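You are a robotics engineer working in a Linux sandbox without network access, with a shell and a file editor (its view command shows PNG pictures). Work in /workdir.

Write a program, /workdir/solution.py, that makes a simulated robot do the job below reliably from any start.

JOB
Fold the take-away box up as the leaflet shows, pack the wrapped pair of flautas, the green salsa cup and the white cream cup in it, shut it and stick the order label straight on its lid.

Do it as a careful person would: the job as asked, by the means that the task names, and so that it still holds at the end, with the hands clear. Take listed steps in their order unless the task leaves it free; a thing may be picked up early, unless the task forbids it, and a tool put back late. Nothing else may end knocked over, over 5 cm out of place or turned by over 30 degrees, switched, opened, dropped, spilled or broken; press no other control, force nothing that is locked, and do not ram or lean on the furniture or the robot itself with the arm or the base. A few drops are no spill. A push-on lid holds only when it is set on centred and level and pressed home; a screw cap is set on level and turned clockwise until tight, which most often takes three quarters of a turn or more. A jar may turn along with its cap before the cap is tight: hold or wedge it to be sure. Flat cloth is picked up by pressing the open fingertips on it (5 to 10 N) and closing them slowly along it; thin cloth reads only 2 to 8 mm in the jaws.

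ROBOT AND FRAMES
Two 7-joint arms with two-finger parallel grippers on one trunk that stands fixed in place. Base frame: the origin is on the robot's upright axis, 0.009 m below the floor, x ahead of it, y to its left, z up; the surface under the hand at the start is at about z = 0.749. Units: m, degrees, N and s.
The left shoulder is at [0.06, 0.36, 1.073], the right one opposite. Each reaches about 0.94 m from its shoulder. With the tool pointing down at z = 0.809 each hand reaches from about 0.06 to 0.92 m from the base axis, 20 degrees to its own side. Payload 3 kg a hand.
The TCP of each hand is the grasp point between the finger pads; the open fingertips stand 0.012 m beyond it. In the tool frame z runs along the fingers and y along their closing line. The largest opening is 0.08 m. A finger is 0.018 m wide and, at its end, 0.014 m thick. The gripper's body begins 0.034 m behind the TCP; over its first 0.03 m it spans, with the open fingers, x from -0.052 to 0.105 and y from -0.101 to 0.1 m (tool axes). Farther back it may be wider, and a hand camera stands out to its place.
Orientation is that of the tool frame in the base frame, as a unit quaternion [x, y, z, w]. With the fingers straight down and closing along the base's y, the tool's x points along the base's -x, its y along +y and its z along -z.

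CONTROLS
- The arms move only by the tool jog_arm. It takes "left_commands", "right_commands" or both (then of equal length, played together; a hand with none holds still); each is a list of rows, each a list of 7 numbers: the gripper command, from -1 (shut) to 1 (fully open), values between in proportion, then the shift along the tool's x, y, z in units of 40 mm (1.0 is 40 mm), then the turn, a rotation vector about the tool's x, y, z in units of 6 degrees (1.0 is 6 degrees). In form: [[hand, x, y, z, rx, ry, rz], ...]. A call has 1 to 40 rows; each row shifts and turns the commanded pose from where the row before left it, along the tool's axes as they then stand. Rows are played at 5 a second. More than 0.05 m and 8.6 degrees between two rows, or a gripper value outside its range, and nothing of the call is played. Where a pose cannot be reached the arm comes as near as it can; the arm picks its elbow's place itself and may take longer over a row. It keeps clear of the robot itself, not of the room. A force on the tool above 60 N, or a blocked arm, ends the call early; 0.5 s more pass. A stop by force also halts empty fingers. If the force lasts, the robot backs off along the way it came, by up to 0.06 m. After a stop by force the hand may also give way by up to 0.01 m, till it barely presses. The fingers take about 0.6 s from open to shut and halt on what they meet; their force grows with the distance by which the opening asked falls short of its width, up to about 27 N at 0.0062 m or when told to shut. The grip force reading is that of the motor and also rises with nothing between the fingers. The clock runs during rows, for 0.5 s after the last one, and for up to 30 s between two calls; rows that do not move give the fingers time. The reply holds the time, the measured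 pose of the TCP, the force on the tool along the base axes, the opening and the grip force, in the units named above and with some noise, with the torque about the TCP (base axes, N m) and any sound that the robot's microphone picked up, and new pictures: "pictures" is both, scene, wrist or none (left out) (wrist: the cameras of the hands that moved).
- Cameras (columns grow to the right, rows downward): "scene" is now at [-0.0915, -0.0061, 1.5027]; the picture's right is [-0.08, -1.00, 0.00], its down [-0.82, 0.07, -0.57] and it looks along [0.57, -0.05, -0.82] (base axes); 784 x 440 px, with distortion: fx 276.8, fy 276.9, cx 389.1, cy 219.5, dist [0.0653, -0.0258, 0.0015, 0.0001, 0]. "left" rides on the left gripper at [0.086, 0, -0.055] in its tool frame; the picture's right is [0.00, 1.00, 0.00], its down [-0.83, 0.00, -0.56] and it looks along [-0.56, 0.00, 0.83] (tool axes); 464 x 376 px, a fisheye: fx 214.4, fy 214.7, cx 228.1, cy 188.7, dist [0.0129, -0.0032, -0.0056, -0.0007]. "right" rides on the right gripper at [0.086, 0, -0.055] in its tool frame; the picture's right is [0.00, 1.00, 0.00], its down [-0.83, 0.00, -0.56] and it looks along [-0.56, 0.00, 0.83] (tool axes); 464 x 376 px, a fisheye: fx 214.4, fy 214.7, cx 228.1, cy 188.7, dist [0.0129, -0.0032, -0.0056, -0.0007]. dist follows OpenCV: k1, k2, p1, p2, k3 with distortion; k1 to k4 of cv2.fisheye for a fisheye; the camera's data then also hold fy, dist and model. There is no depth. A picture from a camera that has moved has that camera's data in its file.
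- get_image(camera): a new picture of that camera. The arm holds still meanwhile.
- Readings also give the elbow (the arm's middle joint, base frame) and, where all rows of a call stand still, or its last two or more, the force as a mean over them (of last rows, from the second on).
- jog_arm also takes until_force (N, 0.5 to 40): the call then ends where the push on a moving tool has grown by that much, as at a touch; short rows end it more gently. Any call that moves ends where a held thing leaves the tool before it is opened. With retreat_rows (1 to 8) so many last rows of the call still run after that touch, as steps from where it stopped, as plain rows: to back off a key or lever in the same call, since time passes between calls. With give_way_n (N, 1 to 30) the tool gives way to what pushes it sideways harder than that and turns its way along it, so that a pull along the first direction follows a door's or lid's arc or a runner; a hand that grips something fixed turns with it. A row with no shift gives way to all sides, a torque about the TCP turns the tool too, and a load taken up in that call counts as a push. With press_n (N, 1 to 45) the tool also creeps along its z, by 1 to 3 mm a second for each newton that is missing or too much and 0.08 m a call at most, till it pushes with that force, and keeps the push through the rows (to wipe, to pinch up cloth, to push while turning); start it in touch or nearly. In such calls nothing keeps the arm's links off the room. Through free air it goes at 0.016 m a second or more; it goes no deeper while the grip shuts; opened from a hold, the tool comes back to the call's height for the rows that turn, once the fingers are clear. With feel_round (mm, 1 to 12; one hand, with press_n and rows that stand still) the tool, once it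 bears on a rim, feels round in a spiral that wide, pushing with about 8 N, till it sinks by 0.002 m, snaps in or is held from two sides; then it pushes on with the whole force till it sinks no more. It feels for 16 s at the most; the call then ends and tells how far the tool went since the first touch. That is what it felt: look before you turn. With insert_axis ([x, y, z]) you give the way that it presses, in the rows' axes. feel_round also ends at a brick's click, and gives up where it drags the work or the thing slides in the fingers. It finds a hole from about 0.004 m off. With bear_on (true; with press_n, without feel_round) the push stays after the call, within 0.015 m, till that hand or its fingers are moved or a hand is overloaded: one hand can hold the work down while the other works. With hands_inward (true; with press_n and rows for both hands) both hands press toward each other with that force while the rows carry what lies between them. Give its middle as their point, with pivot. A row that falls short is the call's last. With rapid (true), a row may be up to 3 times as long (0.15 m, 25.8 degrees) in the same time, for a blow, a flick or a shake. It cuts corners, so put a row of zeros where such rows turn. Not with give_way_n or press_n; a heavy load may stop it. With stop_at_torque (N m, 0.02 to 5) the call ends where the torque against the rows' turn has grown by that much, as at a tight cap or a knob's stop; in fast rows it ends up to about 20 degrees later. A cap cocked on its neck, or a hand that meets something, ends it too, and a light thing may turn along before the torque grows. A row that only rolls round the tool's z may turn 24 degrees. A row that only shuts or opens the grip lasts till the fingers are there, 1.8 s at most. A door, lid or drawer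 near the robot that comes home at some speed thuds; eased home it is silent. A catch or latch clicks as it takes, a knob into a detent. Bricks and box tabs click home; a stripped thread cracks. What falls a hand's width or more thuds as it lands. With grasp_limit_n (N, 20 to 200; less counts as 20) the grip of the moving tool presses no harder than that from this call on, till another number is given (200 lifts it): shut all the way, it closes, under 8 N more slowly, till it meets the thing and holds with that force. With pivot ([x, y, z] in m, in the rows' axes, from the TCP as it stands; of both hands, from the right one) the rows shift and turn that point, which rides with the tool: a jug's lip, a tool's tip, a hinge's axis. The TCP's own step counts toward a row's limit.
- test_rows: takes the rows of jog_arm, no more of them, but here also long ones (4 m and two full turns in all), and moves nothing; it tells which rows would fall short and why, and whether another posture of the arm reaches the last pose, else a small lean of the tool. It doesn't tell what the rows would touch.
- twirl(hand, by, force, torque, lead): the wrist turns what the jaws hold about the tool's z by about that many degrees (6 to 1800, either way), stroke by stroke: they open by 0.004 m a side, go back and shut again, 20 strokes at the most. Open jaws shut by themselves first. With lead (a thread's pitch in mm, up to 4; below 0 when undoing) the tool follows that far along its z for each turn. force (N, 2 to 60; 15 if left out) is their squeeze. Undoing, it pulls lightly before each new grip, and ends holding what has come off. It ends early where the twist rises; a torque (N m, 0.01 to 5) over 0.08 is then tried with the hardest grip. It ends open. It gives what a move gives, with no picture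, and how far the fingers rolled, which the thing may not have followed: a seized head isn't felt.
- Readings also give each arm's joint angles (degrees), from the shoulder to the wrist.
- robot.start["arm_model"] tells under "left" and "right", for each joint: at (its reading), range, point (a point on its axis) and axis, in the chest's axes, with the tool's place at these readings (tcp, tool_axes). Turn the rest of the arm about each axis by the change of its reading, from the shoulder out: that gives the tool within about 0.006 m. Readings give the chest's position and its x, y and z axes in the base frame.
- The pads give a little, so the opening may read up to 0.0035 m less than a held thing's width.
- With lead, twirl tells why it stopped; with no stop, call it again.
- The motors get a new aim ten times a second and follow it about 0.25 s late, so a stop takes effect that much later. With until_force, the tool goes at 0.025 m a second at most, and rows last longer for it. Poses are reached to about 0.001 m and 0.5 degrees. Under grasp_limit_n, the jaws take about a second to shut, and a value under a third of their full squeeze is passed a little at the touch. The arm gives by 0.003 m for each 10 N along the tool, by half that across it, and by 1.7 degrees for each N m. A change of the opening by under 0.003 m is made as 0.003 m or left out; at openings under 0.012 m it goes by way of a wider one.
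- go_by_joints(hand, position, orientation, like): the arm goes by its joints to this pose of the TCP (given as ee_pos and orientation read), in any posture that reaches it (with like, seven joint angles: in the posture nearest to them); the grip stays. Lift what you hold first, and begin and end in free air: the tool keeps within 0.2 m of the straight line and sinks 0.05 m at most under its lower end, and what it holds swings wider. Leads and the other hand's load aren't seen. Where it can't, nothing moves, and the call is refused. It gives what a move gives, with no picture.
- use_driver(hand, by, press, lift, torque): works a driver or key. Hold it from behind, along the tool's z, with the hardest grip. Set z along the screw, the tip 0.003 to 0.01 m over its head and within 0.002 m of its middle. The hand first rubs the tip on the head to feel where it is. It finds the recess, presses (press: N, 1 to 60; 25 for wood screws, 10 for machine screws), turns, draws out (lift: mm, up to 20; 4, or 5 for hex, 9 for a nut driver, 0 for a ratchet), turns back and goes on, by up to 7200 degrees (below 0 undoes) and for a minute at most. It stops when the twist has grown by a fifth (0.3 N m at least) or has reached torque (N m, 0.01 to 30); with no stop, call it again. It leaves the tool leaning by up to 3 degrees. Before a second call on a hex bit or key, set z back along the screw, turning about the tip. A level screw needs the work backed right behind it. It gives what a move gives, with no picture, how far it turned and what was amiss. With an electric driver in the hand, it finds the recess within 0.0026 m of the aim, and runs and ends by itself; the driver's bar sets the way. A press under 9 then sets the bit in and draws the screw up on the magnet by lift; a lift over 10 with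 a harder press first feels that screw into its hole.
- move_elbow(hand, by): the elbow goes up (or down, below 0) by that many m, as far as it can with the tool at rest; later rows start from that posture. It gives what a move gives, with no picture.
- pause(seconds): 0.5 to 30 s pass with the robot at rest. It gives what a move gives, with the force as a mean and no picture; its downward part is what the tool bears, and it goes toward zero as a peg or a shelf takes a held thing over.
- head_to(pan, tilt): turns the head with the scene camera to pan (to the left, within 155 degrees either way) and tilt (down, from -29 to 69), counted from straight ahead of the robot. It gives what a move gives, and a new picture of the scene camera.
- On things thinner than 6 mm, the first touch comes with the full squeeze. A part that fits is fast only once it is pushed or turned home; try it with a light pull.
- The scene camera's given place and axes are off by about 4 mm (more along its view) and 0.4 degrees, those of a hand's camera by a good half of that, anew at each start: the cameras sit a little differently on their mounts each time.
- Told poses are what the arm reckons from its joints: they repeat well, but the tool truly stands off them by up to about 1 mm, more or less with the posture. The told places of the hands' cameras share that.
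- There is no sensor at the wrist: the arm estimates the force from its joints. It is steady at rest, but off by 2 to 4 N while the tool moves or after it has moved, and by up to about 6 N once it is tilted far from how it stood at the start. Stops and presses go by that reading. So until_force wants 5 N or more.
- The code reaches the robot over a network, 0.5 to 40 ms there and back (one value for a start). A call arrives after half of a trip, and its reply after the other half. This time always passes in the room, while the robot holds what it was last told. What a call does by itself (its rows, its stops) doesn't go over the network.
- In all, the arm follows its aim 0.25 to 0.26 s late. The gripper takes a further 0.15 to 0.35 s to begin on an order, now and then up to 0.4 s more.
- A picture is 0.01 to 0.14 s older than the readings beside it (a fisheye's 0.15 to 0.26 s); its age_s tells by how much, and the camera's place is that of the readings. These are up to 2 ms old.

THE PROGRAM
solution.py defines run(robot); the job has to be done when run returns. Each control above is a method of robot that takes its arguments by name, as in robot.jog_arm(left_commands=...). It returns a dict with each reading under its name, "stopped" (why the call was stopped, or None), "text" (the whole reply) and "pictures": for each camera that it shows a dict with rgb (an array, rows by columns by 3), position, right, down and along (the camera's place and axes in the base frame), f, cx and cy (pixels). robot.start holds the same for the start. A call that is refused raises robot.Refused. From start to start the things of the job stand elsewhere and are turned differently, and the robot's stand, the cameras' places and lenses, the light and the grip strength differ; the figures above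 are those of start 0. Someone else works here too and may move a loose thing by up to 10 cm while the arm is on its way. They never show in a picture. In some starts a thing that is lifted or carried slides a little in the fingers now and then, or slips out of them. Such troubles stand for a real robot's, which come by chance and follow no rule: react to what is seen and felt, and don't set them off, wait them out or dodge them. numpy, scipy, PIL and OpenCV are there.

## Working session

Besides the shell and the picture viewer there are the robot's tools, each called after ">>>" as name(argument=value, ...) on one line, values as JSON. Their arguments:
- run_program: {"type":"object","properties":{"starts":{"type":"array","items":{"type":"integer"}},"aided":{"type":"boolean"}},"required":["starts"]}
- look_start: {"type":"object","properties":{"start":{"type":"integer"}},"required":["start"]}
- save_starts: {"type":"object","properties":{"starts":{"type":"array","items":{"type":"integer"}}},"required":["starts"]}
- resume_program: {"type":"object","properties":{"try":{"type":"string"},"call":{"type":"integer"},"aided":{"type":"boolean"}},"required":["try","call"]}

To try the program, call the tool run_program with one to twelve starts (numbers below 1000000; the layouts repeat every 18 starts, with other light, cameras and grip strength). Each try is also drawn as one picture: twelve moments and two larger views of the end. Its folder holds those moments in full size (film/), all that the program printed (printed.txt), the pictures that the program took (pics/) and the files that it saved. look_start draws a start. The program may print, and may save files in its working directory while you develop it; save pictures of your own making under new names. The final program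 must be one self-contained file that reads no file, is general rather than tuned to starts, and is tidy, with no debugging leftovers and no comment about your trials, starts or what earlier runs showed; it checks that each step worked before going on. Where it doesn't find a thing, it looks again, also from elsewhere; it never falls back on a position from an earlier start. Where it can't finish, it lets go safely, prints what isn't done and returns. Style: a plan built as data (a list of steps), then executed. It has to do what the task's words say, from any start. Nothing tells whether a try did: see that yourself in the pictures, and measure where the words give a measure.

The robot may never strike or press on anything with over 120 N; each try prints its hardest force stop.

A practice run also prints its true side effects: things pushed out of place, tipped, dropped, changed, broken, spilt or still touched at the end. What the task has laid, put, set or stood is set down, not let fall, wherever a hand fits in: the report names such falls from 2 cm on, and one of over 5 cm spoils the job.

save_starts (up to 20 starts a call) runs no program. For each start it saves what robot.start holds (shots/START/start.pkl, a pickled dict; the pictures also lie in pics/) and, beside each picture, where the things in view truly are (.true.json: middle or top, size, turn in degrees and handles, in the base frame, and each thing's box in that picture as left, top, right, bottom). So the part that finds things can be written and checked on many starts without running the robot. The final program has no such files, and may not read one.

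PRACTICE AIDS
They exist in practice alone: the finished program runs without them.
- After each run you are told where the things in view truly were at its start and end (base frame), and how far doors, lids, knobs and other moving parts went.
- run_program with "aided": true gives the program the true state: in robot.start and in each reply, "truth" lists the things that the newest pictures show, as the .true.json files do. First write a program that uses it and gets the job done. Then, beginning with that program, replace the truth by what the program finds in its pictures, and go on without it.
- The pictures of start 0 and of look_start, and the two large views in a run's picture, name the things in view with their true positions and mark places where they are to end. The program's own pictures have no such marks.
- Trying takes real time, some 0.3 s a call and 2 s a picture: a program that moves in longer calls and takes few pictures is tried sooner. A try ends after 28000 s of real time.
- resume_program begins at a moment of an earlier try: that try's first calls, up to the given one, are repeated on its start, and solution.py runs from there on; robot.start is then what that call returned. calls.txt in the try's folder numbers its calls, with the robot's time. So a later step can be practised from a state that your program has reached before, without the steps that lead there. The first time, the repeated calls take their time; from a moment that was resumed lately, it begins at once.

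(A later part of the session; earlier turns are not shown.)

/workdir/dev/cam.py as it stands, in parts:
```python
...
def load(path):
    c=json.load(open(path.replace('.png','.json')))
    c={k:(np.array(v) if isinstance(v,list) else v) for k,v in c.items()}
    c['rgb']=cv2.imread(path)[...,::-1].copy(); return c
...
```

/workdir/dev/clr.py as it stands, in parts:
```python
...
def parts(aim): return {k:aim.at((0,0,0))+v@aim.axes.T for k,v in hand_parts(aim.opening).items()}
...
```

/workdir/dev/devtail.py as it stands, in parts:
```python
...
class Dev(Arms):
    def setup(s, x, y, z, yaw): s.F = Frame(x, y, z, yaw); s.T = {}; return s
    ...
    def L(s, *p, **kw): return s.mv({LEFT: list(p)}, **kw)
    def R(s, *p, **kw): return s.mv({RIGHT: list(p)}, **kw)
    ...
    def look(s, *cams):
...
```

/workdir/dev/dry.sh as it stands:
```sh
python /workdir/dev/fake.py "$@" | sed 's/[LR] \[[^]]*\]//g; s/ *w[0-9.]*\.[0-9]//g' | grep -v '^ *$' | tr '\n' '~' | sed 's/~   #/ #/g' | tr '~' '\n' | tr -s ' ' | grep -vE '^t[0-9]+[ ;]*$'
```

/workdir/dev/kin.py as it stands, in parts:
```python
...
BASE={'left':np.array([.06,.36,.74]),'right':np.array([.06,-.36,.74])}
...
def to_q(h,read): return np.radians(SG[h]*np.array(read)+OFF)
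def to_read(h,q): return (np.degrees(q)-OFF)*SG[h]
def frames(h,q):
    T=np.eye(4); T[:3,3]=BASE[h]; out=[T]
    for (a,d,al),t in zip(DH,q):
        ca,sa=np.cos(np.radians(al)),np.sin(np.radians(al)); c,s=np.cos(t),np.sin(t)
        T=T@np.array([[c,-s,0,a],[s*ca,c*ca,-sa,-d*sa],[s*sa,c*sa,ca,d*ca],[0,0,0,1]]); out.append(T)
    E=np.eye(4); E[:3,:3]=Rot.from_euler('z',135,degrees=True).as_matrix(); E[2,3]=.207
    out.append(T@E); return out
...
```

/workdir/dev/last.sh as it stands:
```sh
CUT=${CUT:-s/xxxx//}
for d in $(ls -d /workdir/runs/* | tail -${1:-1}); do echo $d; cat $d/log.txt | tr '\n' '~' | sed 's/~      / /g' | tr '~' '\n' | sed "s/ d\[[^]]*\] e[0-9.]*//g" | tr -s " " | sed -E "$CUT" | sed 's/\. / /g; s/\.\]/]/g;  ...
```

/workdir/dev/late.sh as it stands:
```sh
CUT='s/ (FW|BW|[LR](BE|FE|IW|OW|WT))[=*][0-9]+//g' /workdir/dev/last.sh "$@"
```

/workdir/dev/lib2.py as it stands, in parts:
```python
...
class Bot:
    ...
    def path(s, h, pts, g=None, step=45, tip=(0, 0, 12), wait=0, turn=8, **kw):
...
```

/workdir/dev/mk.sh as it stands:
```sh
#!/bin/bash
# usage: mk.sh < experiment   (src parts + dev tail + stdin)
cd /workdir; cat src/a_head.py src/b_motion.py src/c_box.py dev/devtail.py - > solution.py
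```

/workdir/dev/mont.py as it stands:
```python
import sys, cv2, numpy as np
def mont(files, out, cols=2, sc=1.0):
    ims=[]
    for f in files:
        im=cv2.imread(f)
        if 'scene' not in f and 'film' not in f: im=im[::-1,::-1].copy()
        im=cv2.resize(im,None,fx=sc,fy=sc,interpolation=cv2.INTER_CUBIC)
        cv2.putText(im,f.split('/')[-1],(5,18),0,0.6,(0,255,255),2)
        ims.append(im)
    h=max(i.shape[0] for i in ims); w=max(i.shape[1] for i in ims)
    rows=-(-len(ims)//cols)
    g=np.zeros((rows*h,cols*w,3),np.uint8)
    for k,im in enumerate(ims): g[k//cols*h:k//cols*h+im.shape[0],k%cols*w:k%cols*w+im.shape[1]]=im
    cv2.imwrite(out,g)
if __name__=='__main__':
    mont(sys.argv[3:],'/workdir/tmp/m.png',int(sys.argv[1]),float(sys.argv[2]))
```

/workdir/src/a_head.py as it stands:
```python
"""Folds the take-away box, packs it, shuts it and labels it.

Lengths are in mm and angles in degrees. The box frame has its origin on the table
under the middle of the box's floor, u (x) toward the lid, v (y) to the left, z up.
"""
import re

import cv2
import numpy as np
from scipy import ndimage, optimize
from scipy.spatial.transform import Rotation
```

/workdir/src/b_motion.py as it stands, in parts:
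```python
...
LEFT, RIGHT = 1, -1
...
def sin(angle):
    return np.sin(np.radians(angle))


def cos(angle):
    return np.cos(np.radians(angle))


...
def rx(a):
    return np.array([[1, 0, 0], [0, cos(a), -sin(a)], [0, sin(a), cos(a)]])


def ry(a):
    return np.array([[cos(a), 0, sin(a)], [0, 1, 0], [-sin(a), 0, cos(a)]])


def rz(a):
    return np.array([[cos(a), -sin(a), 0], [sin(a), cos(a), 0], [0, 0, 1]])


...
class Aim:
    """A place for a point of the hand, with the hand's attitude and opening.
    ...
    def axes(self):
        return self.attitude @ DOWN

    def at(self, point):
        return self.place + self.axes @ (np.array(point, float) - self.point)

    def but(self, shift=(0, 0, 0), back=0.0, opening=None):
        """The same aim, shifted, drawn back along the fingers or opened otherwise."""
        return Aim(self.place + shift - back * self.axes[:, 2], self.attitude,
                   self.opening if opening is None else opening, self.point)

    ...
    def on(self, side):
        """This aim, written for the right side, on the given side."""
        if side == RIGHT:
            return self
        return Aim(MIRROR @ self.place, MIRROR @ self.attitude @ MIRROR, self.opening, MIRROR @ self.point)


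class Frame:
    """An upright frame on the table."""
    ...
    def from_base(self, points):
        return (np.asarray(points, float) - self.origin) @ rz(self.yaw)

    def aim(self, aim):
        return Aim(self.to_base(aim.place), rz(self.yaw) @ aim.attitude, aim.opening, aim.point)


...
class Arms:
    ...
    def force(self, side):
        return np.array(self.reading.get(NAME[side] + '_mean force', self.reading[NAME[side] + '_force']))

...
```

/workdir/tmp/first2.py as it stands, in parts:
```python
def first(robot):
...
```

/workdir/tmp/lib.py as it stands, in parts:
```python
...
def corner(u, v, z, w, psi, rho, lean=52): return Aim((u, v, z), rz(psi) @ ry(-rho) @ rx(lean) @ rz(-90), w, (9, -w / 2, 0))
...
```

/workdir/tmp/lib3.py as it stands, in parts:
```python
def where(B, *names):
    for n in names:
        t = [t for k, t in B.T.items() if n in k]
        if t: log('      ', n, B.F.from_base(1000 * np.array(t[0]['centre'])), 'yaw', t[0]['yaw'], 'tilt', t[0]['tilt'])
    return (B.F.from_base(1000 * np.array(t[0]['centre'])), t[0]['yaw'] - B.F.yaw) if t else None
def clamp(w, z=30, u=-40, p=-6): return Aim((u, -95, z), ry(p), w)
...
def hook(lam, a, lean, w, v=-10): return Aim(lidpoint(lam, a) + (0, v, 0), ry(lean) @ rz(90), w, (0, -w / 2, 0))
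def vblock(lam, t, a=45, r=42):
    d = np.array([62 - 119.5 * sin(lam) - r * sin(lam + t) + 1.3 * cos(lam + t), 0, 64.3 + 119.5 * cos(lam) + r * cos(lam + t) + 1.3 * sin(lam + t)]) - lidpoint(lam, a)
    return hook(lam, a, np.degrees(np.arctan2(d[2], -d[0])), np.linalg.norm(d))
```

View /workdir/tmp/m.png

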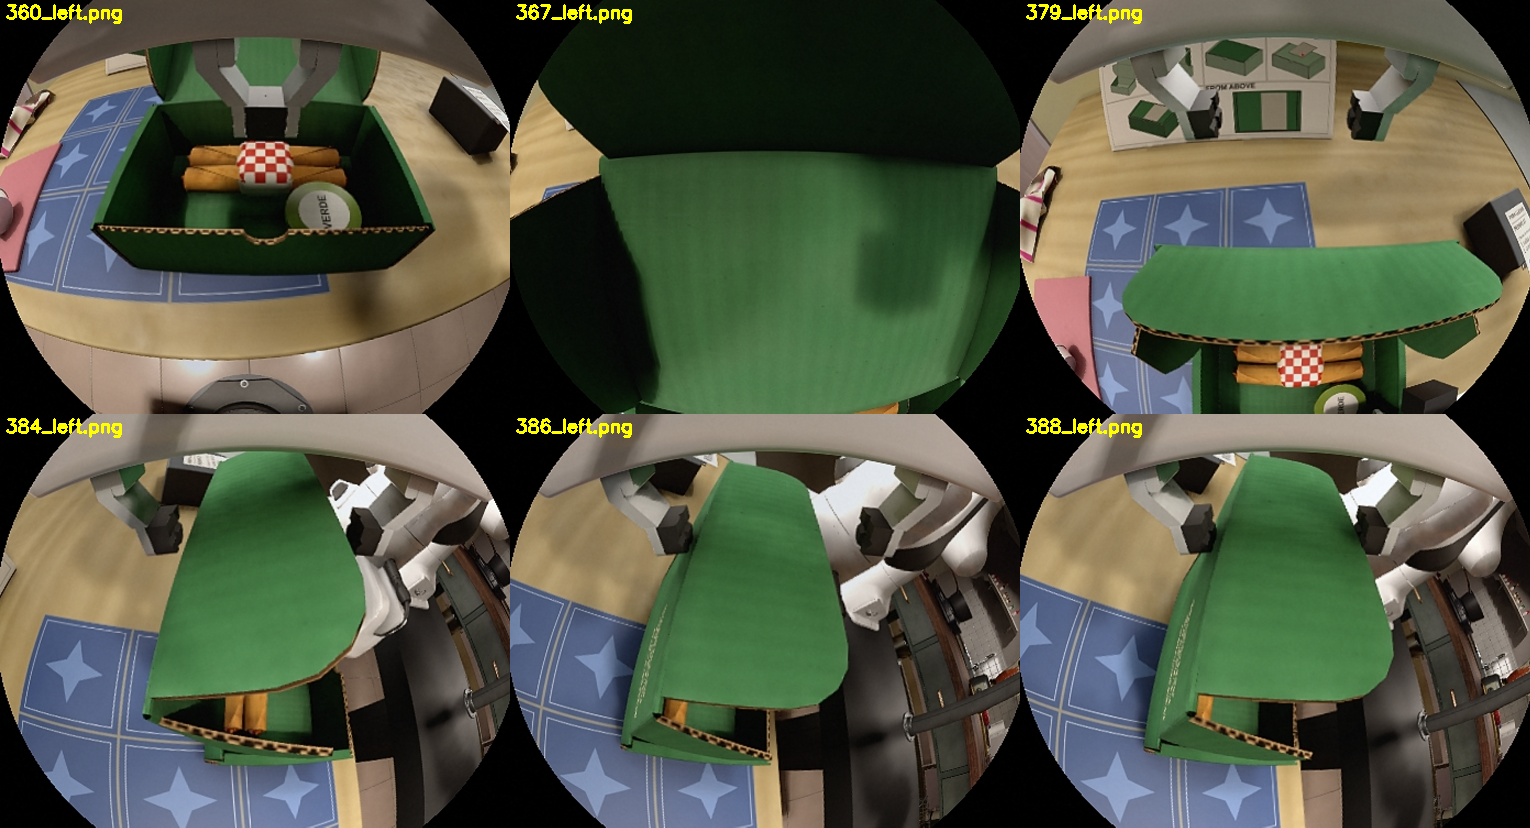

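```bash
cd /workdir && grep -n ' 368\.' runs/054_start14/calls.txt | cut -c1-100
cat >> tmp/lib3.py <<'E'
def tuckpoint(lam, t, r): return np.array([62 - 119.5 * sin(lam) - r * sin(lam + t) + 1.3 * cos(lam + t), 0, 64.3 + 119.5 * cos(lam) + r * cos(lam + t) + 1.3 * sin(lam + t)])
def ontuck(lam, t, r, lean, w, y=0, v=-10): return Aim(tuckpoint(lam, t, r) + (0, v, 0), ry(lean) @ rz(90), w, (0, w / 2 + y, 0))
E
cat > tmp/e55.py <<'E'
def main(robot):
    B = Dev(robot).setup(454, -40, 740, 0)
    M = lambda *a, **k: B.L(*[x.on(LEFT) for x in a], **k)
    h0 = ontuck(-24, 70, 51, 10, 62, 13.5).but((14, 0, 16))
    M(h0.but((0, 0, 30))); M(h0, speed=80); B.look('left')
    M(ontuck(-21, 90, 51, 10, 62, 13.5), ontuck(-16, 112, 51, 10, 62, 13.5), speed=60); B.look('left')
    M(ontuck(-8, 114, 39, 10, 55), vblock(-3, 112, 24, 39), speed=40, ease=True, wait=2); B.look('left')
    B.R(clamp(24, z=34), wait=3); B.R(clamp(24).but((-5, 0, 50)), Aim((-30, -220, 150), rx(25) @ rz(70), 80), speed=120); B.look('left', 'right')
    for lam in (12, 20, 28, 36, 45, 55, 62, 69):
        M(vblock(lam, 110, 24 + lam * .55, 39), speed=40, ease=True); B.look('left', 'right')
        if np.linalg.norm(B.force(LEFT)) > 15: return
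    M(hook(70, 55, 8, 60), speed=40); B.look('left', 'right')
    for lam in (78, 85, 88, 90, 91.5):
        M(hook(lam, 50, 8, 50), speed=25, wait=2); B.look('left', 'right')
        if B.force(LEFT)[2] > 25: break
    M(hook(lam, 50, 8, 50).but((0, 0, 60)), speed=60); B.look('left', 'right', 'scene')
E
cat tmp/lib.py tmp/lib3.py tmp/e55.py | dev/mk.sh
```

```text
332:332 368.0 s get_image
333:333 368.0 s get_image
```

>>> resume_program(try="054_start14", call=333, aided=true)

```text
start 14: the program ran to its end; ended at 400 s after 57 calls; force stops 0; side effects: order box flap is still touched; picture: runs/055_start14/film.png
truly, at the start (base frame, m): take-away box middle [0.506, -0.002, 0.741], turned -96.0 degrees; wrapped pair of flautas middle [0.502, 0.328, 0.76], turned -78.0 degrees; take-away box inside top [0.509, -0.003, 0.743], turned -96.0 degrees; green salsa cup middle [0.4, 0.346, 0.76], turned -78.0 degrees; white cream cup middle [0.415, 0.272, 0.76], turned -78.0 degrees; order label middle [0.583, -0.401, 0.815], turned -75.0 degrees; take-away box right wall top middle [0.487, -0.166, 0.741], turned to 0.0 degrees (shut 90.0, open 0.0); take-away box right outer wall middle [0.491, -0.131, 0.741], turned to 0.0 degrees (shut 90.0, open 0.0); take-away box right inner wall middle [0.483, -0.2, 0.741], turned to 0.0 degrees (shut 90.0, open 0.0); take-away box left inner wall middle [0.528, 0.196, 0.741], turned to 0.0 degrees (shut 90.0, open 0.0); pink prep board middle [0.447, 0.317, 0.743], turned -78.0 degrees; take-away box right back ear middle [0.583, -0.134, 0.741], turned to 0.0 degrees (shut 90.0, open 0.0); take-away box left wall top middle [0.524, 0.162, 0.741], turned to 0.0 degrees (shut 90.0, open 0.0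); take-away box left outer wall middle [0.52, 0.127, 0.741], turned to 0.0 degrees (shut 90.0, open 0.0); take-away box right front ear middle [0.401, -0.113, 0.741], turned to -0.0 degrees (shut 90.0, open 0.0); take-away box left front ear middle [0.428, 0.13, 0.741], turned to -0.0 degrees (shut 90.0, open 0.0)
truly, at the end (base frame, m): take-away box middle [0.457, -0.04, 0.741], turned -89.0 degrees; green salsa cup middle [0.432, -0.086, 0.755], turned 3.0 degrees; white cream cup middle [0.418, 0.278, 0.773], turned -39.0 degrees; order label middle [0.583, -0.401, 0.815], turned -75.0 degrees; take-away box tuck flap middle [0.397, -0.041, 0.869], turned to 57.3 degrees (shut 90.0, open 0.0); take-away box lid middle [0.47, -0.04, 0.841], turned to 50.4 degrees (shut 90.0, open 0.0); take-away box left lid wing middle [0.453, 0.048, 0.824], turned to 88.1 degrees (shut 90.0, open 0.0); take-away box front wall middle [0.396, -0.041, 0.772], turned to 90.9 degrees (shut 90.0, open 0.0); take-away box right lid wing middle [0.456, -0.128, 0.824], turned to 88.1 degrees (shut 90.0, open 0.0); take-away box left wall top middle [0.455, 0.055, 0.804], turned to 88.8 degrees (shut 90.0, open 0.0); take-away box right wall top middle [0.458, -0.135, 0.805], turned to 79.3 degrees (shut 90.0, open 0.0); take-away box left inner wall middle [0.455, 0.052, 0.773], turned to 90.5 degrees (shut 90.0, open 0.0); take-away box left outer wall middle [0.455, 0.059, 0.773], turned to 89.6 degrees (shut 90.0, open 0.0); take-away box back wall middle [0.518, -0.039, 0.773], turned to 91.2 degrees (shut 90.0, open 0.0); take-away box right inner wall middle [0.458, -0.131, 0.774], turned to 100.0 degrees (shut 90.0, open 0.0); take-away box right outer wall middle [0.459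, -0.138, 0.773], turned to 89.7 degrees (shut 90.0, open 0.0)
truly, parts that move: take-away box right wall top turns from 90 (shut) to 0 (open) degrees: 0 at the start, 0 to 79.9 on the way, 79.3 at the end; take-away box right outer wall turns from 90 (shut) to 0 (open) degrees: 0 at the start, 0 to 90 on the way, 89.7 at the end; take-away box right inner wall turns from 90 (shut) to 0 (open) degrees: 0 at the start, 0 to 100.9 on the way, 100 at the end; take-away box left inner wall turns from 90 (shut) to 0 (open) degrees: 0 at the start, 0 to 96.1 on the way, 90.5 at the end; take-away box right back ear turns from 90 (shut) to 0 (open) degrees: 0 at the start, 0 to 0 on the way, 0 at the end; take-away box left wall top turns from 90 (shut) to 0 (open) degrees: 0 at the start, 0 to 88.8 on the way, 88.8 at the end; take-away box left outer wall turns from 90 (shut) to 0 (open) degrees: 0 at the start, 0 to 89.6 on the way, 89.6 at the end; take-away box right front ear turns from 90 (shut) to 0 (open) degrees: -0 at the start, -0 to -0 on the way, -0 at the end
```

```bash
cd /workdir && dev/late.sh
```

```text
/workdir/runs/055_start14
t371 L [88.8 10 255.8] w60.5 F[0.5 -0.3 -0.8] 
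t372 L [88.8 10 225.8] w60.5 F[0.4 0 -0.5] box [0 0 1] y0 t0 L=-24 LLW=82 RLW=82 TF=70
t374 L [44.1 10 175.1] w60.5 F[1 0.9 3 ] box [-1 -1 1] y0 t0 L=-16 LLW=82 RLW=82 TF=118
t376 L [68.3 10 159.6] w39.4 F[1.2 0.2 1.1] box [0 -1 1] y0 t0 L=-3 LLW=82 RLW=82 TF=112
t377 R [-40 -95 34] w24.2 F[-0.5 -1.8 0.7] 
t380 R [-30 -220 150] w79.9 F[0 -1.3 1.3] box [0 -1 1] y0 t0 L=-2 LLW=82 RLW=82 TF=112
t382 L [44.8 10 151.5] w42.7 F[0.5 -0.4 2.3] box [0 -1 1] y0 t0 L=12 LLW=82 RLW=82 TF=110
t383 L [34.3 10 144.1] w45.8 F[-0.4 -0.3 0.7] box [0 -1 1] y0 t0 L=20 LLW=82 RLW=82 TF=110
t384 L [25.5 10 135.6] w45.8 F[1.5 -1 5.1] box [0 -1 1] y0 t0 L=26 LLW=82 RLW=84 TF=111
t385 L [18.6 10 126.3] w49.9 F[0 -0.2 2.1] box [1 -1 1] y0 t0 L=35 LLW=86 RLW=87 TF=109
t386 L [12.9 10 115.2] w53.2 F[-1.4 -2.2 3.4] box [3 -1 1] y0 t0 L=44 LLW=88 RLW=88 TF=106
t388 L [9.3 10 102.8] w57.4 F[-0.1 -0.8 3.2] box [9 -1 1] y0 t0 L=57 LLW=88 RLW=88 TF=98
t389 L [8.4 10 94.3] w58.3 F[0.9 0.2 2.8] box [12 -1 1] y0 t0 L=64 LLW=88 RLW=88 TF=95
t391 L [8.7 10 86.1] w63.4 F[-0.3 1.8 2.5] box [16 0 1] y0 t0 L=72 LLW=89 RLW=89 TF=87
t392 L [1.8 10 87.6] w60.5 F[0.8 -0.4 0.5] box [9 0 1] y0 t0 L=70 LLW=89 RLW=89 TF=70
t393 L [-5.7 10 80 ] w51.0 F[0.8 -0.2 0.9] box [4 0 1] y1 t0 L=77 LLW=89 RLW=89 TF=70
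t395 L [-7.1 10 71.7] w51.0 F[-0.8 0.8 2.2] box [5 0 1] y1 t0 L=84 LLW=89 RLW=89 TF=69
t396 L [-7.4 10 68 ] w51.0 F[-0.2 1.8 5.5] box [5 0 1] y1 t0 L=85 LLW=89 RLW=89 TF=62
t397 L [-7.5 10 65.6] w50.8 F[-1.8 3.2 8.4] box [5 0 1] y1 t0 L=86 LLW=89 RLW=89 TF=58
t398 L [-7.5 10 63.8] w50.8 F[-2.6 4.4 12 ] box [5 0 1] y1 t0 L=86 LLW=89 RLW=89 TF=55
t400 L [-7.5 10 123.8] w51.3 F[0.2 0.3 -2.3] box [3 0 1] y1 t0 L=50 LLW=88 RLW=88 TF=57
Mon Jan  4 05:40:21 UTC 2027
```

```bash
cd /workdir
python - <<'E'
s=open('tmp/e55.py').read()
s=s.replace("    B.R(clamp(24, z=34), wait=3)","    M(vblock(-3, 130, 30, 41), vblock(-3, 144, 34, 43), speed=40, ease=True, wait=12); B.look('left'); M(vblock(-3, 115, 34, 45), speed=40, ease=True)\n    B.R(clamp(24, z=34), wait=3)")
s=s.replace("(12, 20, 28, 36, 45, 55, 62, 69)","(12, 22, 34, 45, 55, 61, 67)").replace("vblock(lam, 110, 24 + lam * .55, 39)","vblock(lam, 110, min(76, 36 + lam * .8), 45)").replace("hook(70, 55, 8, 60)","hook(69, 72, 15, 72)")
s=s.replace("(78, 85, 88, 90, 91.5)","(78, 85, 88, 90, 92, 94)").replace("hook(lam, 50, 8, 50)","hook(lam, 72, 15 - (lam - 69) * .3, 60)")
open('tmp/e55.py','w').write(s)
E
cat tmp/lib.py tmp/lib3.py tmp/e55.py | dev/mk.sh
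```

```text
(no output)
```

>>> resume_program(try="054_start14", call=333, aided=true)

```text
start 14: the program ran to its end; ended at 404 s after 54 calls; force stops 0; side effects: order box lid is still touched; order box flap is still touched; picture: runs/056_start14/film.png
truly, at the start (base frame, m): take-away box middle [0.506, -0.002, 0.741], turned -96.0 degrees; wrapped pair of flautas middle [0.502, 0.328, 0.76], turned -78.0 degrees; take-away box inside top [0.509, -0.003, 0.743], turned -96.0 degrees; green salsa cup middle [0.4, 0.346, 0.76], turned -78.0 degrees; white cream cup middle [0.415, 0.272, 0.76], turned -78.0 degrees; order label middle [0.583, -0.401, 0.815], turned -75.0 degrees; take-away box right wall top middle [0.487, -0.166, 0.741], turned to 0.0 degrees (shut 90.0, open 0.0); take-away box right outer wall middle [0.491, -0.131, 0.741], turned to 0.0 degrees (shut 90.0, open 0.0); take-away box right inner wall middle [0.483, -0.2, 0.741], turned to 0.0 degrees (shut 90.0, open 0.0); take-away box left inner wall middle [0.528, 0.196, 0.741], turned to 0.0 degrees (shut 90.0, open 0.0); pink prep board middle [0.447, 0.317, 0.743], turned -78.0 degrees; take-away box right back ear middle [0.583, -0.134, 0.741], turned to 0.0 degrees (shut 90.0, open 0.0); take-away box left wall top middle [0.524, 0.162, 0.741], turned to 0.0 degrees (shut 90.0, open 0.0); take-away box left outer wall middle [0.52, 0.127, 0.741], turned to 0.0 degrees (shut 90.0, open 0.0); take-away box right front ear middle [0.401, -0.113, 0.741], turned to -0.0 degrees (shut 90.0, open 0.0); take-away box left front ear middle [0.428, 0.13, 0.741], turned to -0.0 degrees (shut 90.0, open 0.0)
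truly, at the end (base frame, m): take-away box middle [0.457, -0.04, 0.741], turned -90.0 degrees; wrapped pair of flautas middle [0.485, -0.042, 0.756], turned -91.0 degrees; take-away box inside top [0.461, -0.04, 0.743], turned -90.0 degrees; green salsa cup middle [0.431, -0.083, 0.755], turned 1.0 degrees; white cream cup middle [0.418, 0.278, 0.773], turned -39.0 degrees; order label middle [0.583, -0.401, 0.815], turned -75.0 degrees; take-away box tuck flap middle [0.418, -0.04, 0.879], turned to 84.4 degrees (shut 90.0, open 0.0); take-away box lid middle [0.48, -0.04, 0.85], turned to 40.8 degrees (shut 90.0, open 0.0); take-away box left lid wing middle [0.462, 0.048, 0.835], turned to 87.3 degrees (shut 90.0, open 0.0); take-away box right lid wing middle [0.461, -0.128, 0.835], turned to 87.5 degrees (shut 90.0, open 0.0); take-away box left wall top middle [0.458, 0.055, 0.804], turned to 89.0 degrees (shut 90.0, open 0.0); take-away box front wall middle [0.396, -0.039, 0.772], turned to 89.9 degrees (shut 90.0, open 0.0); take-away box right wall top middle [0.457, -0.135, 0.805], turned to 79.2 degrees (shut 90.0, open 0.0); take-away box back wall middle [0.519, -0.04, 0.773], turned to 89.9 degrees (shut 90.0, open 0.0); take-away box left inner wall middle [0.458, 0.051, 0.773], turned to 90.3 degrees (shut 90.0, open 0.0); take-away box left outer wall middle [0.458, 0.059, 0.773], turned to 89.6 degrees (shut 90.0, open 0.0)
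truly, parts that move: take-away box right wall top turns from 90 (shut) to 0 (open) degrees: 0 at the start, 0 to 79.6 on the way, 79.2 at the end; take-away box right outer wall turns from 90 (shut) to 0 (open) degrees: 0 at the start, 0 to 90 on the way, 89.7 at the end; take-away box right inner wall turns from 90 (shut) to 0 (open) degrees: 0 at the start, 0 to 101.1 on the way, 100 at the end; take-away box left inner wall turns from 90 (shut) to 0 (open) degrees: 0 at the start, 0 to 96.1 on the way, 90.3 at the end; take-away box right back ear turns from 90 (shut) to 0 (open) degrees: 0 at the start, 0 to 0 on the way, 0 at the end; take-away box left wall top turns from 90 (shut) to 0 (open) degrees: 0 at the start, 0 to 89 on the way, 89 at the end; take-away box left outer wall turns from 90 (shut) to 0 (open) degrees: 0 at the start, 0 to 89.6 on the way, 89.6 at the end; take-away box right front ear turns from 90 (shut) to 0 (open) degrees: -0 at the start, -0 to 89.6 on the way, 89.6 at the end
```

```bash
cd /workdir && dev/late.sh
```

```text
/workdir/runs/056_start14
t371 L [88.8 10 255.8] w60.5 F[0.6 0.2 -0.8] 
t372 L [88.8 10 225.8] w60.5 F[0.6 0 -0.3] box [0 -1 1] y0 t0 L=-24 LLW=82 TF=70
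t374 L [44.1 10 175.1] w60.5 F[1.2 0.3 3.1] box [-1 -1 1] y0 t0 L=-17 LLW=82 RLW=82 TF=118
t376 L [68.3 10 159.6] w39.6 F[1.1 0.3 1.4] box [0 -1 1] y0 t0 L=-3 LLW=82 TF=112
t379 L [67.8 10 149.6] w27.9 F[-0.8 -0.1 3.7] box [0 -1 1] y0 t0 L=-4 LLW=82 RLW=82 TF=145
t381 L [67.8 10 149.6] w44.4 F[1.7 -0.5 -0.2] 
t383 R [-40 -95 34] w24.2 F[0.7 -1.5 0.5] 
t386 R [-30 -220 150] w79.9 F[-0.9 -0.6 -1.7] box [0 0 1] y0 t0 L=-4 LLW=82 RLW=82 TF=116
t387 L [47.9 10 136.9] w53.9 F[3 -1.5 1.7] box [0 0 1] y0 t0 L=9 LLW=82 RLW=82 TF=112
t388 L [38.5 10 125.9] w59.0 F[1.5 1.2 0.8] box [0 0 1] y0 t0 L=19 LLW=82 RLW=82 TF=111
t390 L [31.6 10 111.7] w66.2 F[2.5 -1.2 4.4] box [-1 0 1] y0 t0 L=28 LLW=84 RLW=85 TF=112
t391 L [29.3 10 98.8] w72.4 F[-0.5 -1.8 4.5] box [1 0 1] y0 t0 L=43 LLW=88 RLW=88 TF=110
t392 L [27.1 10 90.3] w76.3 F[1.2 -0.3 4.8] box [2 0 1] y0 t0 L=53 LLW=88 RLW=88 TF=109
t394 L [24.6 10 86.5] w73.7 F[0 -0.2 3.9] box [2 0 1] y0 t0 L=59 LLW=88 RLW=88 TF=111
t395 L [22.5 10 82.5] w74.1 F[0.1 1.6 4.2] box [3 0 1] y0 t0 L=66 LLW=88 RLW=88 TF=111
t397 L [18.1 10 82.5] w73.7 F[2.3 0.9 5.7] box [0 0 1] y0 t0 L=63 LLW=88 RLW=88 TF=104
t398 L [15.8 10 75.4] w73.5 F[-1.6 2.5 15.1] box [1 0 5] y0 t4 L=72 LLW=89 RLW=89 TF=104
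t400 L [14.8 10 69.7] w73.5 F[-2.2 4.5 19.7] box [1 -1 7] y0 t5 L=77 LLW=89 RLW=89 TF=104
t401 L [14.6 10 67.3] w73.5 F[-2.5 5.5 23.1] box [1 -1 7] y0 t6 L=78 LLW=89 RLW=89 TF=104
t402 L [14.5 10 65.6] w73.5 F[-1.1 6.3 25.2] box [1 -1 8] y0 t6 L=80 LLW=89 RLW=89 TF=104
t404 L [14.5 10 125.6] w61.8 F[1.3 -0.1 -1.5] box [3 0 1] y0 t0 L=41 LLW=87 RLW=88 TF=84
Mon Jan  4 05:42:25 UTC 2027
```

```bash
cd /workdir && grep -n ' 39[45]\.' runs/056_start14/calls.txt | cut -c1-100
cat > tmp/e57.py <<'E'
def main(robot):
    B = Dev(robot).setup(454, -40, 740, 0)
    M = lambda *a, **k: B.L(*[x.on(LEFT) for x in a], **k)
    M(hook(70, 74, -4, 80), hook(74, 66, 8, 80), hook(78, 55, 15, 80), speed=30); B.look('left', 'right')
    for lam in (85, 88, 90, 92, 94):
        M(hook(lam, 50, 15, 80), speed=25, wait=2); B.look('left', 'right')
        if B.force(LEFT)[2] > 25: break
    M(hook(lam, 50, 15, 80).but((0, 0, 60)), speed=60); B.look('left', 'right', 'scene')
    M(Aim((0, -220, 200), rz(30), 80), wait=20); B.look('left', 'right', 'scene')
    c = B.F.from_base((583, -401, 815))
    for d, p in (((-10, 0, 130), 0), ((-70, -19, 50), 0), ((-90, -24, 0), -35)):
        B.R(Aim(c + d, rz(15) @ ry(p), 80)); B.look('right')
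E
cat tmp/lib.py tmp/lib3.py tmp/e57.py | dev/mk.sh
```

```text
366:366 394.9 s jog_arm
367:367 394.9 s get_image
368:368 394.9 s get_image
```

```bash
cd /workdir && sed -i 's/((-90, -24, 0), -35)/((-85, -23, -10), -15)/' tmp/e57.py; cat tmp/lib.py tmp/lib3.py tmp/e57.py | dev/mk.sh
```

```text
(no output)
```

>>> resume_program(try="056_start14", call=368, aided=true)

```text
start 14: the program ran to its end; ended at 415 s after 32 calls; force stops 0; side effects: none; picture: runs/057_start14/film.png
truly, at the start (base frame, m): take-away box middle [0.506, -0.002, 0.741], turned -96.0 degrees; wrapped pair of flautas middle [0.502, 0.328, 0.76], turned -78.0 degrees; take-away box inside top [0.509, -0.003, 0.743], turned -96.0 degrees; green salsa cup middle [0.4, 0.346, 0.76], turned -78.0 degrees; white cream cup middle [0.415, 0.272, 0.76], turned -78.0 degrees; order label middle [0.583, -0.401, 0.815], turned -75.0 degrees; take-away box right wall top middle [0.487, -0.166, 0.741], turned to 0.0 degrees (shut 90.0, open 0.0); take-away box right outer wall middle [0.491, -0.131, 0.741], turned to 0.0 degrees (shut 90.0, open 0.0); take-away box right inner wall middle [0.483, -0.2, 0.741], turned to 0.0 degrees (shut 90.0, open 0.0); take-away box left inner wall middle [0.528, 0.196, 0.741], turned to 0.0 degrees (shut 90.0, open 0.0); pink prep board middle [0.447, 0.317, 0.743], turned -78.0 degrees; take-away box right back ear middle [0.583, -0.134, 0.741], turned to 0.0 degrees (shut 90.0, open 0.0); take-away box left wall top middle [0.524, 0.162, 0.741], turned to 0.0 degrees (shut 90.0, open 0.0); take-away box left outer wall middle [0.52, 0.127, 0.741], turned to 0.0 degrees (shut 90.0, open 0.0); take-away box right front ear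 middle [0.401, -0.113, 0.741], turned to -0.0 degrees (shut 90.0, open 0.0); take-away box left front ear middle [0.428, 0.13, 0.741], turned to -0.0 degrees (shut 90.0, open 0.0)
truly, at the end (base frame, m): white cream cup middle [0.418, 0.278, 0.773], turned -39.0 degrees; order label middle [0.583, -0.401, 0.815], turned -75.0 degrees; label feeder middle [0.608, -0.395, 0.777], turned -75.0 degrees; take-away box left wall top middle [0.429, 0.055, 0.804], turned to 89.0 degrees (shut 90.0, open 0.0); take-away box left outer wall middle [0.429, 0.058, 0.773], turned to 89.6 degrees (shut 90.0, open 0.0); take-away box left lid wing middle [0.43, 0.047, 0.778], turned to 89.1 degrees (shut 90.0, open 0.0); take-away box left inner wall middle [0.43, 0.051, 0.773], turned to 90.3 degrees (shut 90.0, open 0.0); pink prep board middle [0.447, 0.317, 0.743], turned -78.0 degrees; take-away box lid middle [0.431, -0.041, 0.802], turned to 91.0 degrees (shut 90.0, open 0.0); take-away box right outer wall middle [0.433, -0.139, 0.773], turned to 89.7 degrees (shut 90.0, open 0.0); take-away box right wall top middle [0.433, -0.136, 0.805], turned to 79.2 degrees (shut 90.0, open 0.0); take-away box tuck flap middle [0.372, -0.042, 0.771], turned to 88.6 degrees (shut 90.0, open 0.0); take-away box front wall middle [0.369, -0.042, 0.772], turned to 89.2 degrees (shut 90.0, open 0.0); take-away box right inner wall middle [0.433, -0.132, 0.774], turned to 100.0 degrees (shut 90.0, open 0.0); striped tortilla cloth middle [0.669, 0.491, 0.758], its own corners [[0.778, 0.464, 0.744], [0.72, 0.539, 0.747], [0.624, 0.459, 0.747], [0.707, 0.49, 0.762]], 19% lying open
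truly, parts that move: take-away box right wall top turns from 90 (shut) to 0 (open) degrees: 0 at the start, 0 to 79.6 on the way, 79.2 at the end; take-away box right outer wall turns from 90 (shut) to 0 (open) degrees: 0 at the start, 0 to 90 on the way, 89.7 at the end; take-away box right inner wall turns from 90 (shut) to 0 (open) degrees: 0 at the start, 0 to 101.1 on the way, 100 at the end; take-away box left inner wall turns from 90 (shut) to 0 (open) degrees: 0 at the start, 0 to 96.1 on the way, 90.3 at the end; take-away box right back ear turns from 90 (shut) to 0 (open) degrees: 0 at the start, 0 to 0 on the way, 0 at the end; take-away box left wall top turns from 90 (shut) to 0 (open) degrees: 0 at the start, 0 to 89 on the way, 89 at the end; take-away box left outer wall turns from 90 (shut) to 0 (open) degrees: 0 at the start, 0 to 89.6 on the way, 89.6 at the end; take-away box right front ear turns from 90 (shut) to 0 (open) degrees: -0 at the start, -0 to 89.6 on the way, 89.6 at the end
```

```bash
cd /workdir && dev/late.sh; d=$(ls -d runs/* | tail -1); f=($(ls $d/pics/*_right.png | tail -4)); python dev/mont.py 2 1.6 ${f[@]}
```

```text
/workdir/runs/057_start14
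t397 L [-0.8 10 79 ] w79.9 F[0.5 0.8 2.3] box [-19 -1 1] y1 t0 L=71 LLW=89 RLW=89 TF=103
t398 L [-7.1 10 71.7] w80.1 F[3 -0.1 3.6] box [-22 -1 1] y1 t0 L=82 LLW=89 RLW=89 TF=97
t399 L [-7.4 10 68 ] w80.1 F[3.3 1.3 5.8] box [-22 -1 1] y1 t0 L=84 LLW=89 RLW=89 TF=95
t400 L [-7.5 10 65.6] w80.1 F[3.9 0.1 5.9] box [-22 -1 1] y1 t0 L=91 LLW=89 RLW=89 TF=89
t402 L [-7.5 10 63.2] w79.6 F[0.8 1.8 10.3] box [-22 -1 1] y1 t0 L=91 LLW=89 TF=89
t403 L [-7.4 10 60.7] w79.4 F[-1 2.9 14 ] box [-22 -1 1] y1 t0 L=91 LLW=89 TF=89
t404 L [-7.4 10 120.7] w80.1 F[1.5 -0.2 -1.3] box [-23 -1 1] y1 t0 L=91 LLW=89 TF=89
t411 L [0 220 200] w80.1 F[0.4 0.6 -0.5] L=91 LLW=89 TF=89
t413 R [119 -361 205] w79.9 F[-1.1 0.9 0.9] L=91 LLW=89 RLW=89 TF=89
t414 R [59 -380 125] w79.9 F[-1.7 -0.9 0 ] L=91 LLW=89 TF=89
t415 R [44 -384 65] w79.9 F[-0.6 -0.5 0.5] L=91 LLW=89 TF=89
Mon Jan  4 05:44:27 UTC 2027
```

View /workdir/tmp/m.png

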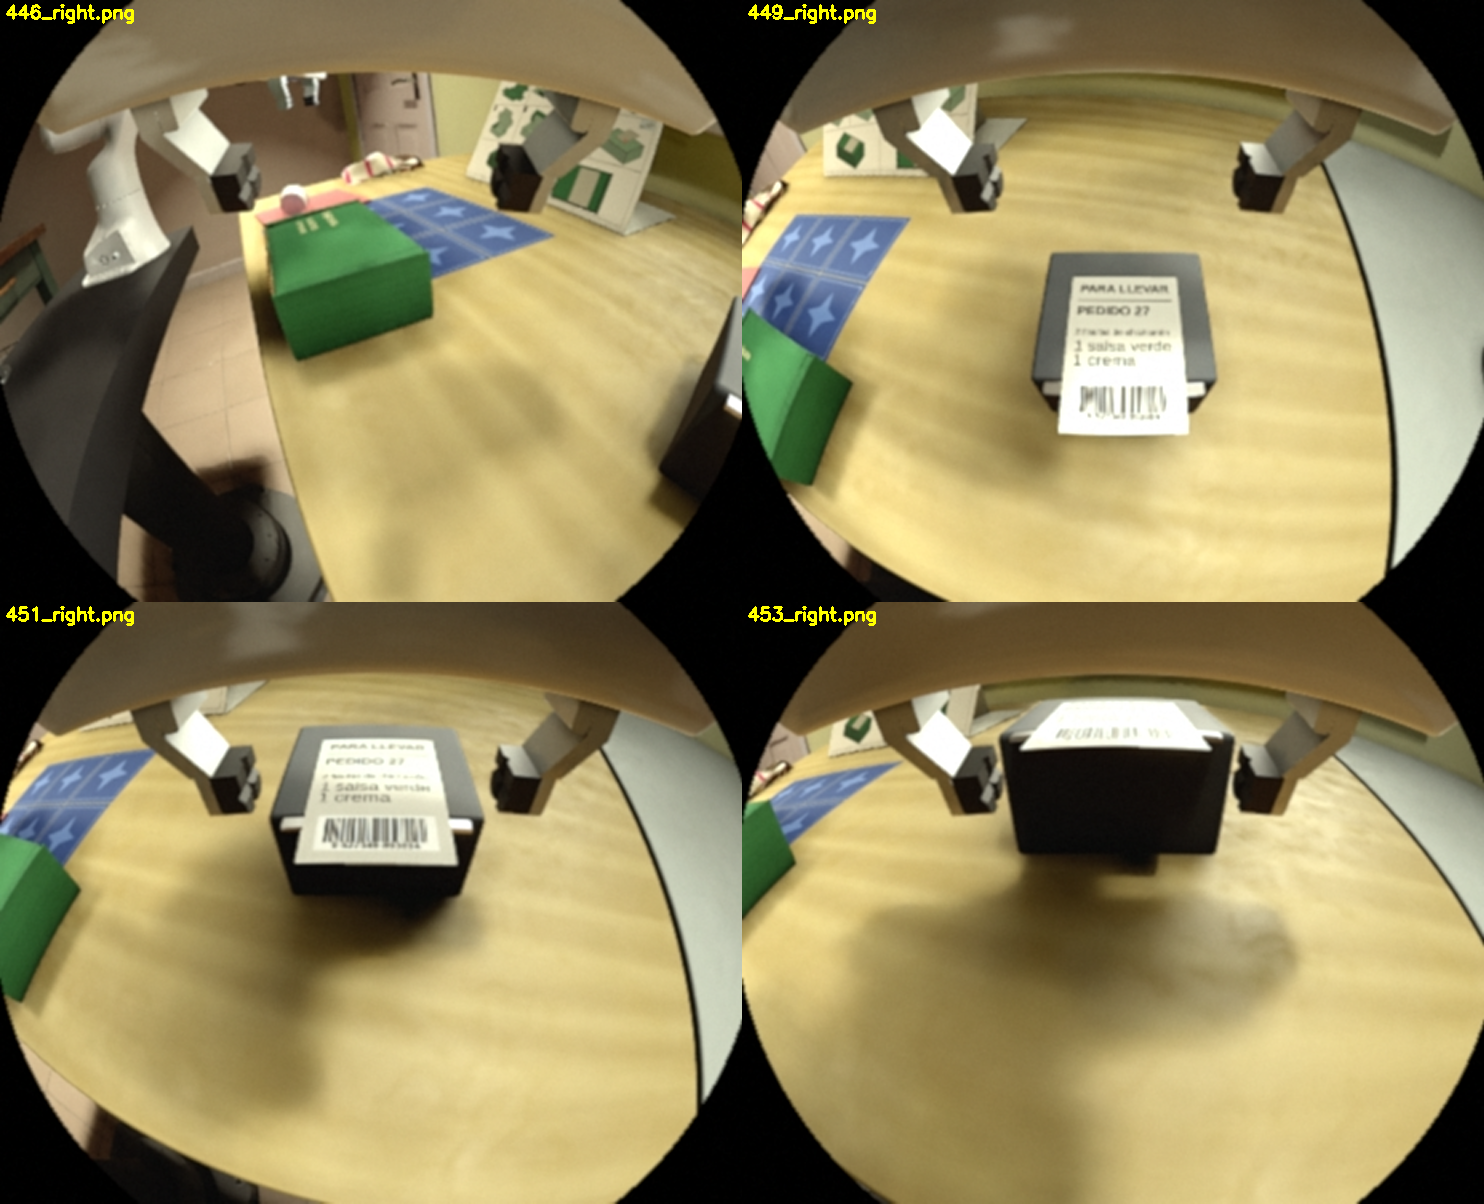

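```bash
cd /workdir
tail -1 runs/057_start14/calls.txt; python - <<'E'
import json,glob,pickle
for f in sorted(glob.glob('runs/057_start14/pics/449*.json')): print(f, open(f).read()[:300])
s=pickle.load(open('shots/0/start.pkl','rb')); print(s['arm_model']['right']['range'])
E
cat > dev/gik.py <<'E'
"""Analytic Franka IK over q7; gives the posture with the widest joint margin."""
import sys; sys.path.insert(0,'/workdir/dev')
import numpy as np, pickle
from kin import *
_s=pickle.load(open('/workdir/shots/0/start.pkl','rb'))
LIM={h:np.sort(np.stack([to_q(h,np.array(_s['arm_model'][h]['range'])[:,k]) for k in (0,1)]),0) for h in BASE}
def solve(h,p,R,q):
    for it in range(40):
        T=frames(h,q); e=np.r_[p-T[8][:3,3],.3*Rot.from_matrix(R@T[8][:3,:3].T).as_rotvec()]
        J=np.array([np.r_[np.cross(T[i][:3,2],T[8][:3,3]-T[i][:3,3]),.3*T[i][:3,2]] for i in range(1,8)]).T
        Ji=J.T@np.linalg.inv(J@J.T+1e-5*np.eye(6)); dq=Ji@e; dq*=min(1,.4/(np.abs(dq).max()+1e-9))
        lo,hi=LIM[h]; m=min((q-lo).min(),(hi-q).min()); g=np.exp(-(q-lo-m)/.1)-np.exp(-(hi-q-m)/.1)
        q=q+dq+(np.eye(7)-Ji@J)@g*(.15 if 8<it<34 and m<.4 else 0)
    return q,np.linalg.norm(e)
def best(h,aim):
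    p,R=aim.at((0,0,-12))/1000,aim.axes; out=(-99,None)
    for j5 in (0,80,-80):
        for j7 in (-110,20):
            q,e=solve(h,p,R,to_q(h,[10,10,5,145,j5,35,j7]))
            q[[0,2,4,6]]=(q[[0,2,4,6]]+np.pi)%(2*np.pi)-np.pi
            m=np.degrees(np.minimum(q-LIM[h][0],LIM[h][1]-q)).min()
            if e<1e-3 and m>out[0]: out=(m,to_read(h,q).round())
    return out
E
cat > tmp/s.py <<'E'
import sys; sys.path.insert(0,'/workdir/dev')
from clr import *
from gik import best
spots={'6':(381,-426,-15),'8':(404,-467,3),'4':(485,-372,1),'10':(492,-474,-36),'3':(510,-446,43),'1':(431,-565,-8),'put':(490,-60,0)}
for beta,tau,gam in ((45,0,0),(60,0,0),(50,0,50),(60,0,60),(60,0,-60),(50,0,70),(25,25,75),(15,30,80),(0,32,90),(0,-32,-90)):
  for cam in (90,-90):
    o=[]
    for k,(x,y,yaw) in spots.items():
        a=Aim((-48,-28*sin(gam),75),ry(beta)@rx(-tau)@ry(-90)@rx(gam)@rz(cam),20)
        o.append('%s:%.0f'%(k,best('right',Frame(x,y,745,yaw).aim(a))[0]))
    print(beta,tau,gam,cam,'low %.0f'%min(p[:,2].min() for p in parts(a).values()),a.axes[:,2],' '.join(o),flush=True)
E
time python tmp/s.py
```

```text
400 415.1 s get_image
runs/057_start14/pics/449_right.json {"position": [0.4924, -0.4225, 1.0128], "right": [-0.2592, 0.9658, -0.0058], "down": [0.8003, 0.2182, 0.5586], "along": [0.5408, 0.14, -0.8295], "f": 214.4, "cx": 228.1, "cy": 188.7, "fy": 214.7, "dist": [0.0129, -0.0032, -0.0056, -0.0007], "model": "fisheye", "age_s": 0.235}
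[[-164.0, 164.0], [-99.0, 99.0], [-164.0, 164.0], [6.0, 174.0], [-164.0, 164.0], [-33.0, 179.0], [-209.0, 119.0]]
45 0 0 90 low 38 [ 0.7  0.  -0.7] 6:-9 8:3 4:-9 10:18 3:11 1:14 put:31
45 0 0 -90 low 38 [ 0.7  0.  -0.7] 6:-9 8:4 4:-10 10:17 3:25 1:13 put:31
60 0 0 90 low 63 [ 0.5  0.  -0.9] 6:-4 8:12 4:19 10:24 3:23 1:21 put:33
60 0 0 -90 low 63 [ 0.5  0.  -0.9] 6:1 8:10 4:11 10:25 3:25 1:22 put:33
50 0 50 90 low 26 [ 0.4  0.8 -0.5] 6:-4 8:19 4:15 10:16 3:24 1:-1 put:13
50 0 50 -90 low 26 [ 0.4  0.8 -0.5] 6:6 8:24 4:22 10:14 3:62 1:34 put:24
60 0 60 90 low 17 [ 0.3  0.9 -0.4] 6:9 8:10 4:23 10:10 3:24 1:23 put:12
60 0 60 -90 low 35 [ 0.3  0.9 -0.4] 6:13 8:32 4:29 10:19 3:57 1:43 put:27
60 0 -60 90 low 35 [ 0.3 -0.9 -0.4] 6:17 8:8 4:26 10:45 3:11 1:16 put:57
60 0 -60 -90 low 17 [ 0.3 -0.9 -0.4] 6:17 8:8 4:26 10:45 3:11 1:16 put:44
50 0 70 90 low 6 [ 0.2  0.9 -0.3] 6:13 8:7 4:24 10:1 3:24 1:35 put:13
50 0 70 -90 low 11 [ 0.2  0.9 -0.3] 6:20 8:40 4:36 10:22 3:49 1:51 put:28
25 25 75 90 low 12 [ 0.1  0.9 -0.5] 6:2 8:28 4:23 10:-3 3:20 1:26 put:20
25 25 75 -90 low 12 [ 0.1  0.9 -0.5] 6:18 8:37 4:35 10:23 3:56 1:49 put:30
15 30 80 90 low 14 [ 0.   0.9 -0.5] 6:10 8:23 4:26 10:1 3:24 1:14 put:21
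15 30 80 -90 low 14 [ 0.   0.9 -0.5] 6:17 8:36 4:34 10:23 3:58 1:48 put:30
0 32 90 90 low 16 [ 0.   0.8 -0.5] 6:18 8:23 4:21 10:12 3:25 1:23 put:23
0 32 90 -90 low 16 [ 0.   0.8 -0.5] 6:18 8:37 4:36 10:25 3:58 1:49 put:31
0 -32 -90 90 low 16 [ 0.  -0.8 -0.5] 6:21 8:13 4:32 10:50 3:15 1:21 put:54
0 -32 -90 -90 low 16 [ 0.  -0.8 -0.5] 6:21 8:13 4:32 10:51 3:19 1:21 put:55
real	0m12.266s
user	0m11.477s
sys	0m0.183s
```

```bash
cd /workdir && cat > tmp/e58.py <<'E'
def main(robot):
    B = Dev(robot).setup(583, -401, 740, 15)
    g = lambda w, beta=0, tau=32, gam=90: Aim((-48, -26, 75), ry(beta) @ rx(-tau) @ ry(-90) @ rx(gam) @ rz(-90), w)
    def look(): B.look('right', 'left'); where(B, 'order label', 'feeder')
    B.L(Aim((0, 200, 130), rz(-90) @ ry(-25), 80))
    B.R(Aim((-80, -50, 100), rx(30), 40), g(40).but((-5, -30, 0)), speed=150); look()
    B.R(g(40), speed=50); look()
    B.R(g(0), wait=6, grasp_limit_n=20); look()
    for s in (.15, .4, .7, 1, 1.4):
        B.R(g(0).but((37 * s, 0, 80 * s)), speed=40); look()
E
cat tmp/lib.py tmp/lib3.py tmp/e58.py | dev/mk.sh; Q="056 057" J=1 dev/dry.sh 14
```

```text
t2 [58, 38, -9, 99, 39, 24, -55]
t5 feeder:14(rfB) [-75, 57, 52, 108, 1, 72, -39]
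t6 feeder:6(rfB) [-74, 56, 53, 113, 2, 68, -38]
t8 feeder:6(rfB) [-74, 55, 52, 113, 3, 68, -38]
t9 feeder:2(rfB) [-74, 54, 53, 112, 4, 69, -38]
t10 feeder:7(rfB) [-74, 53, 54, 111, 5, 71, -37]
t11 [-73, 51, 56, 110, 7, 73, -35]
t12 [-73, 50, 57, 108, 8, 75, -34]
t14 [-72, 48, 58, 106, 10, 78, -32]
```

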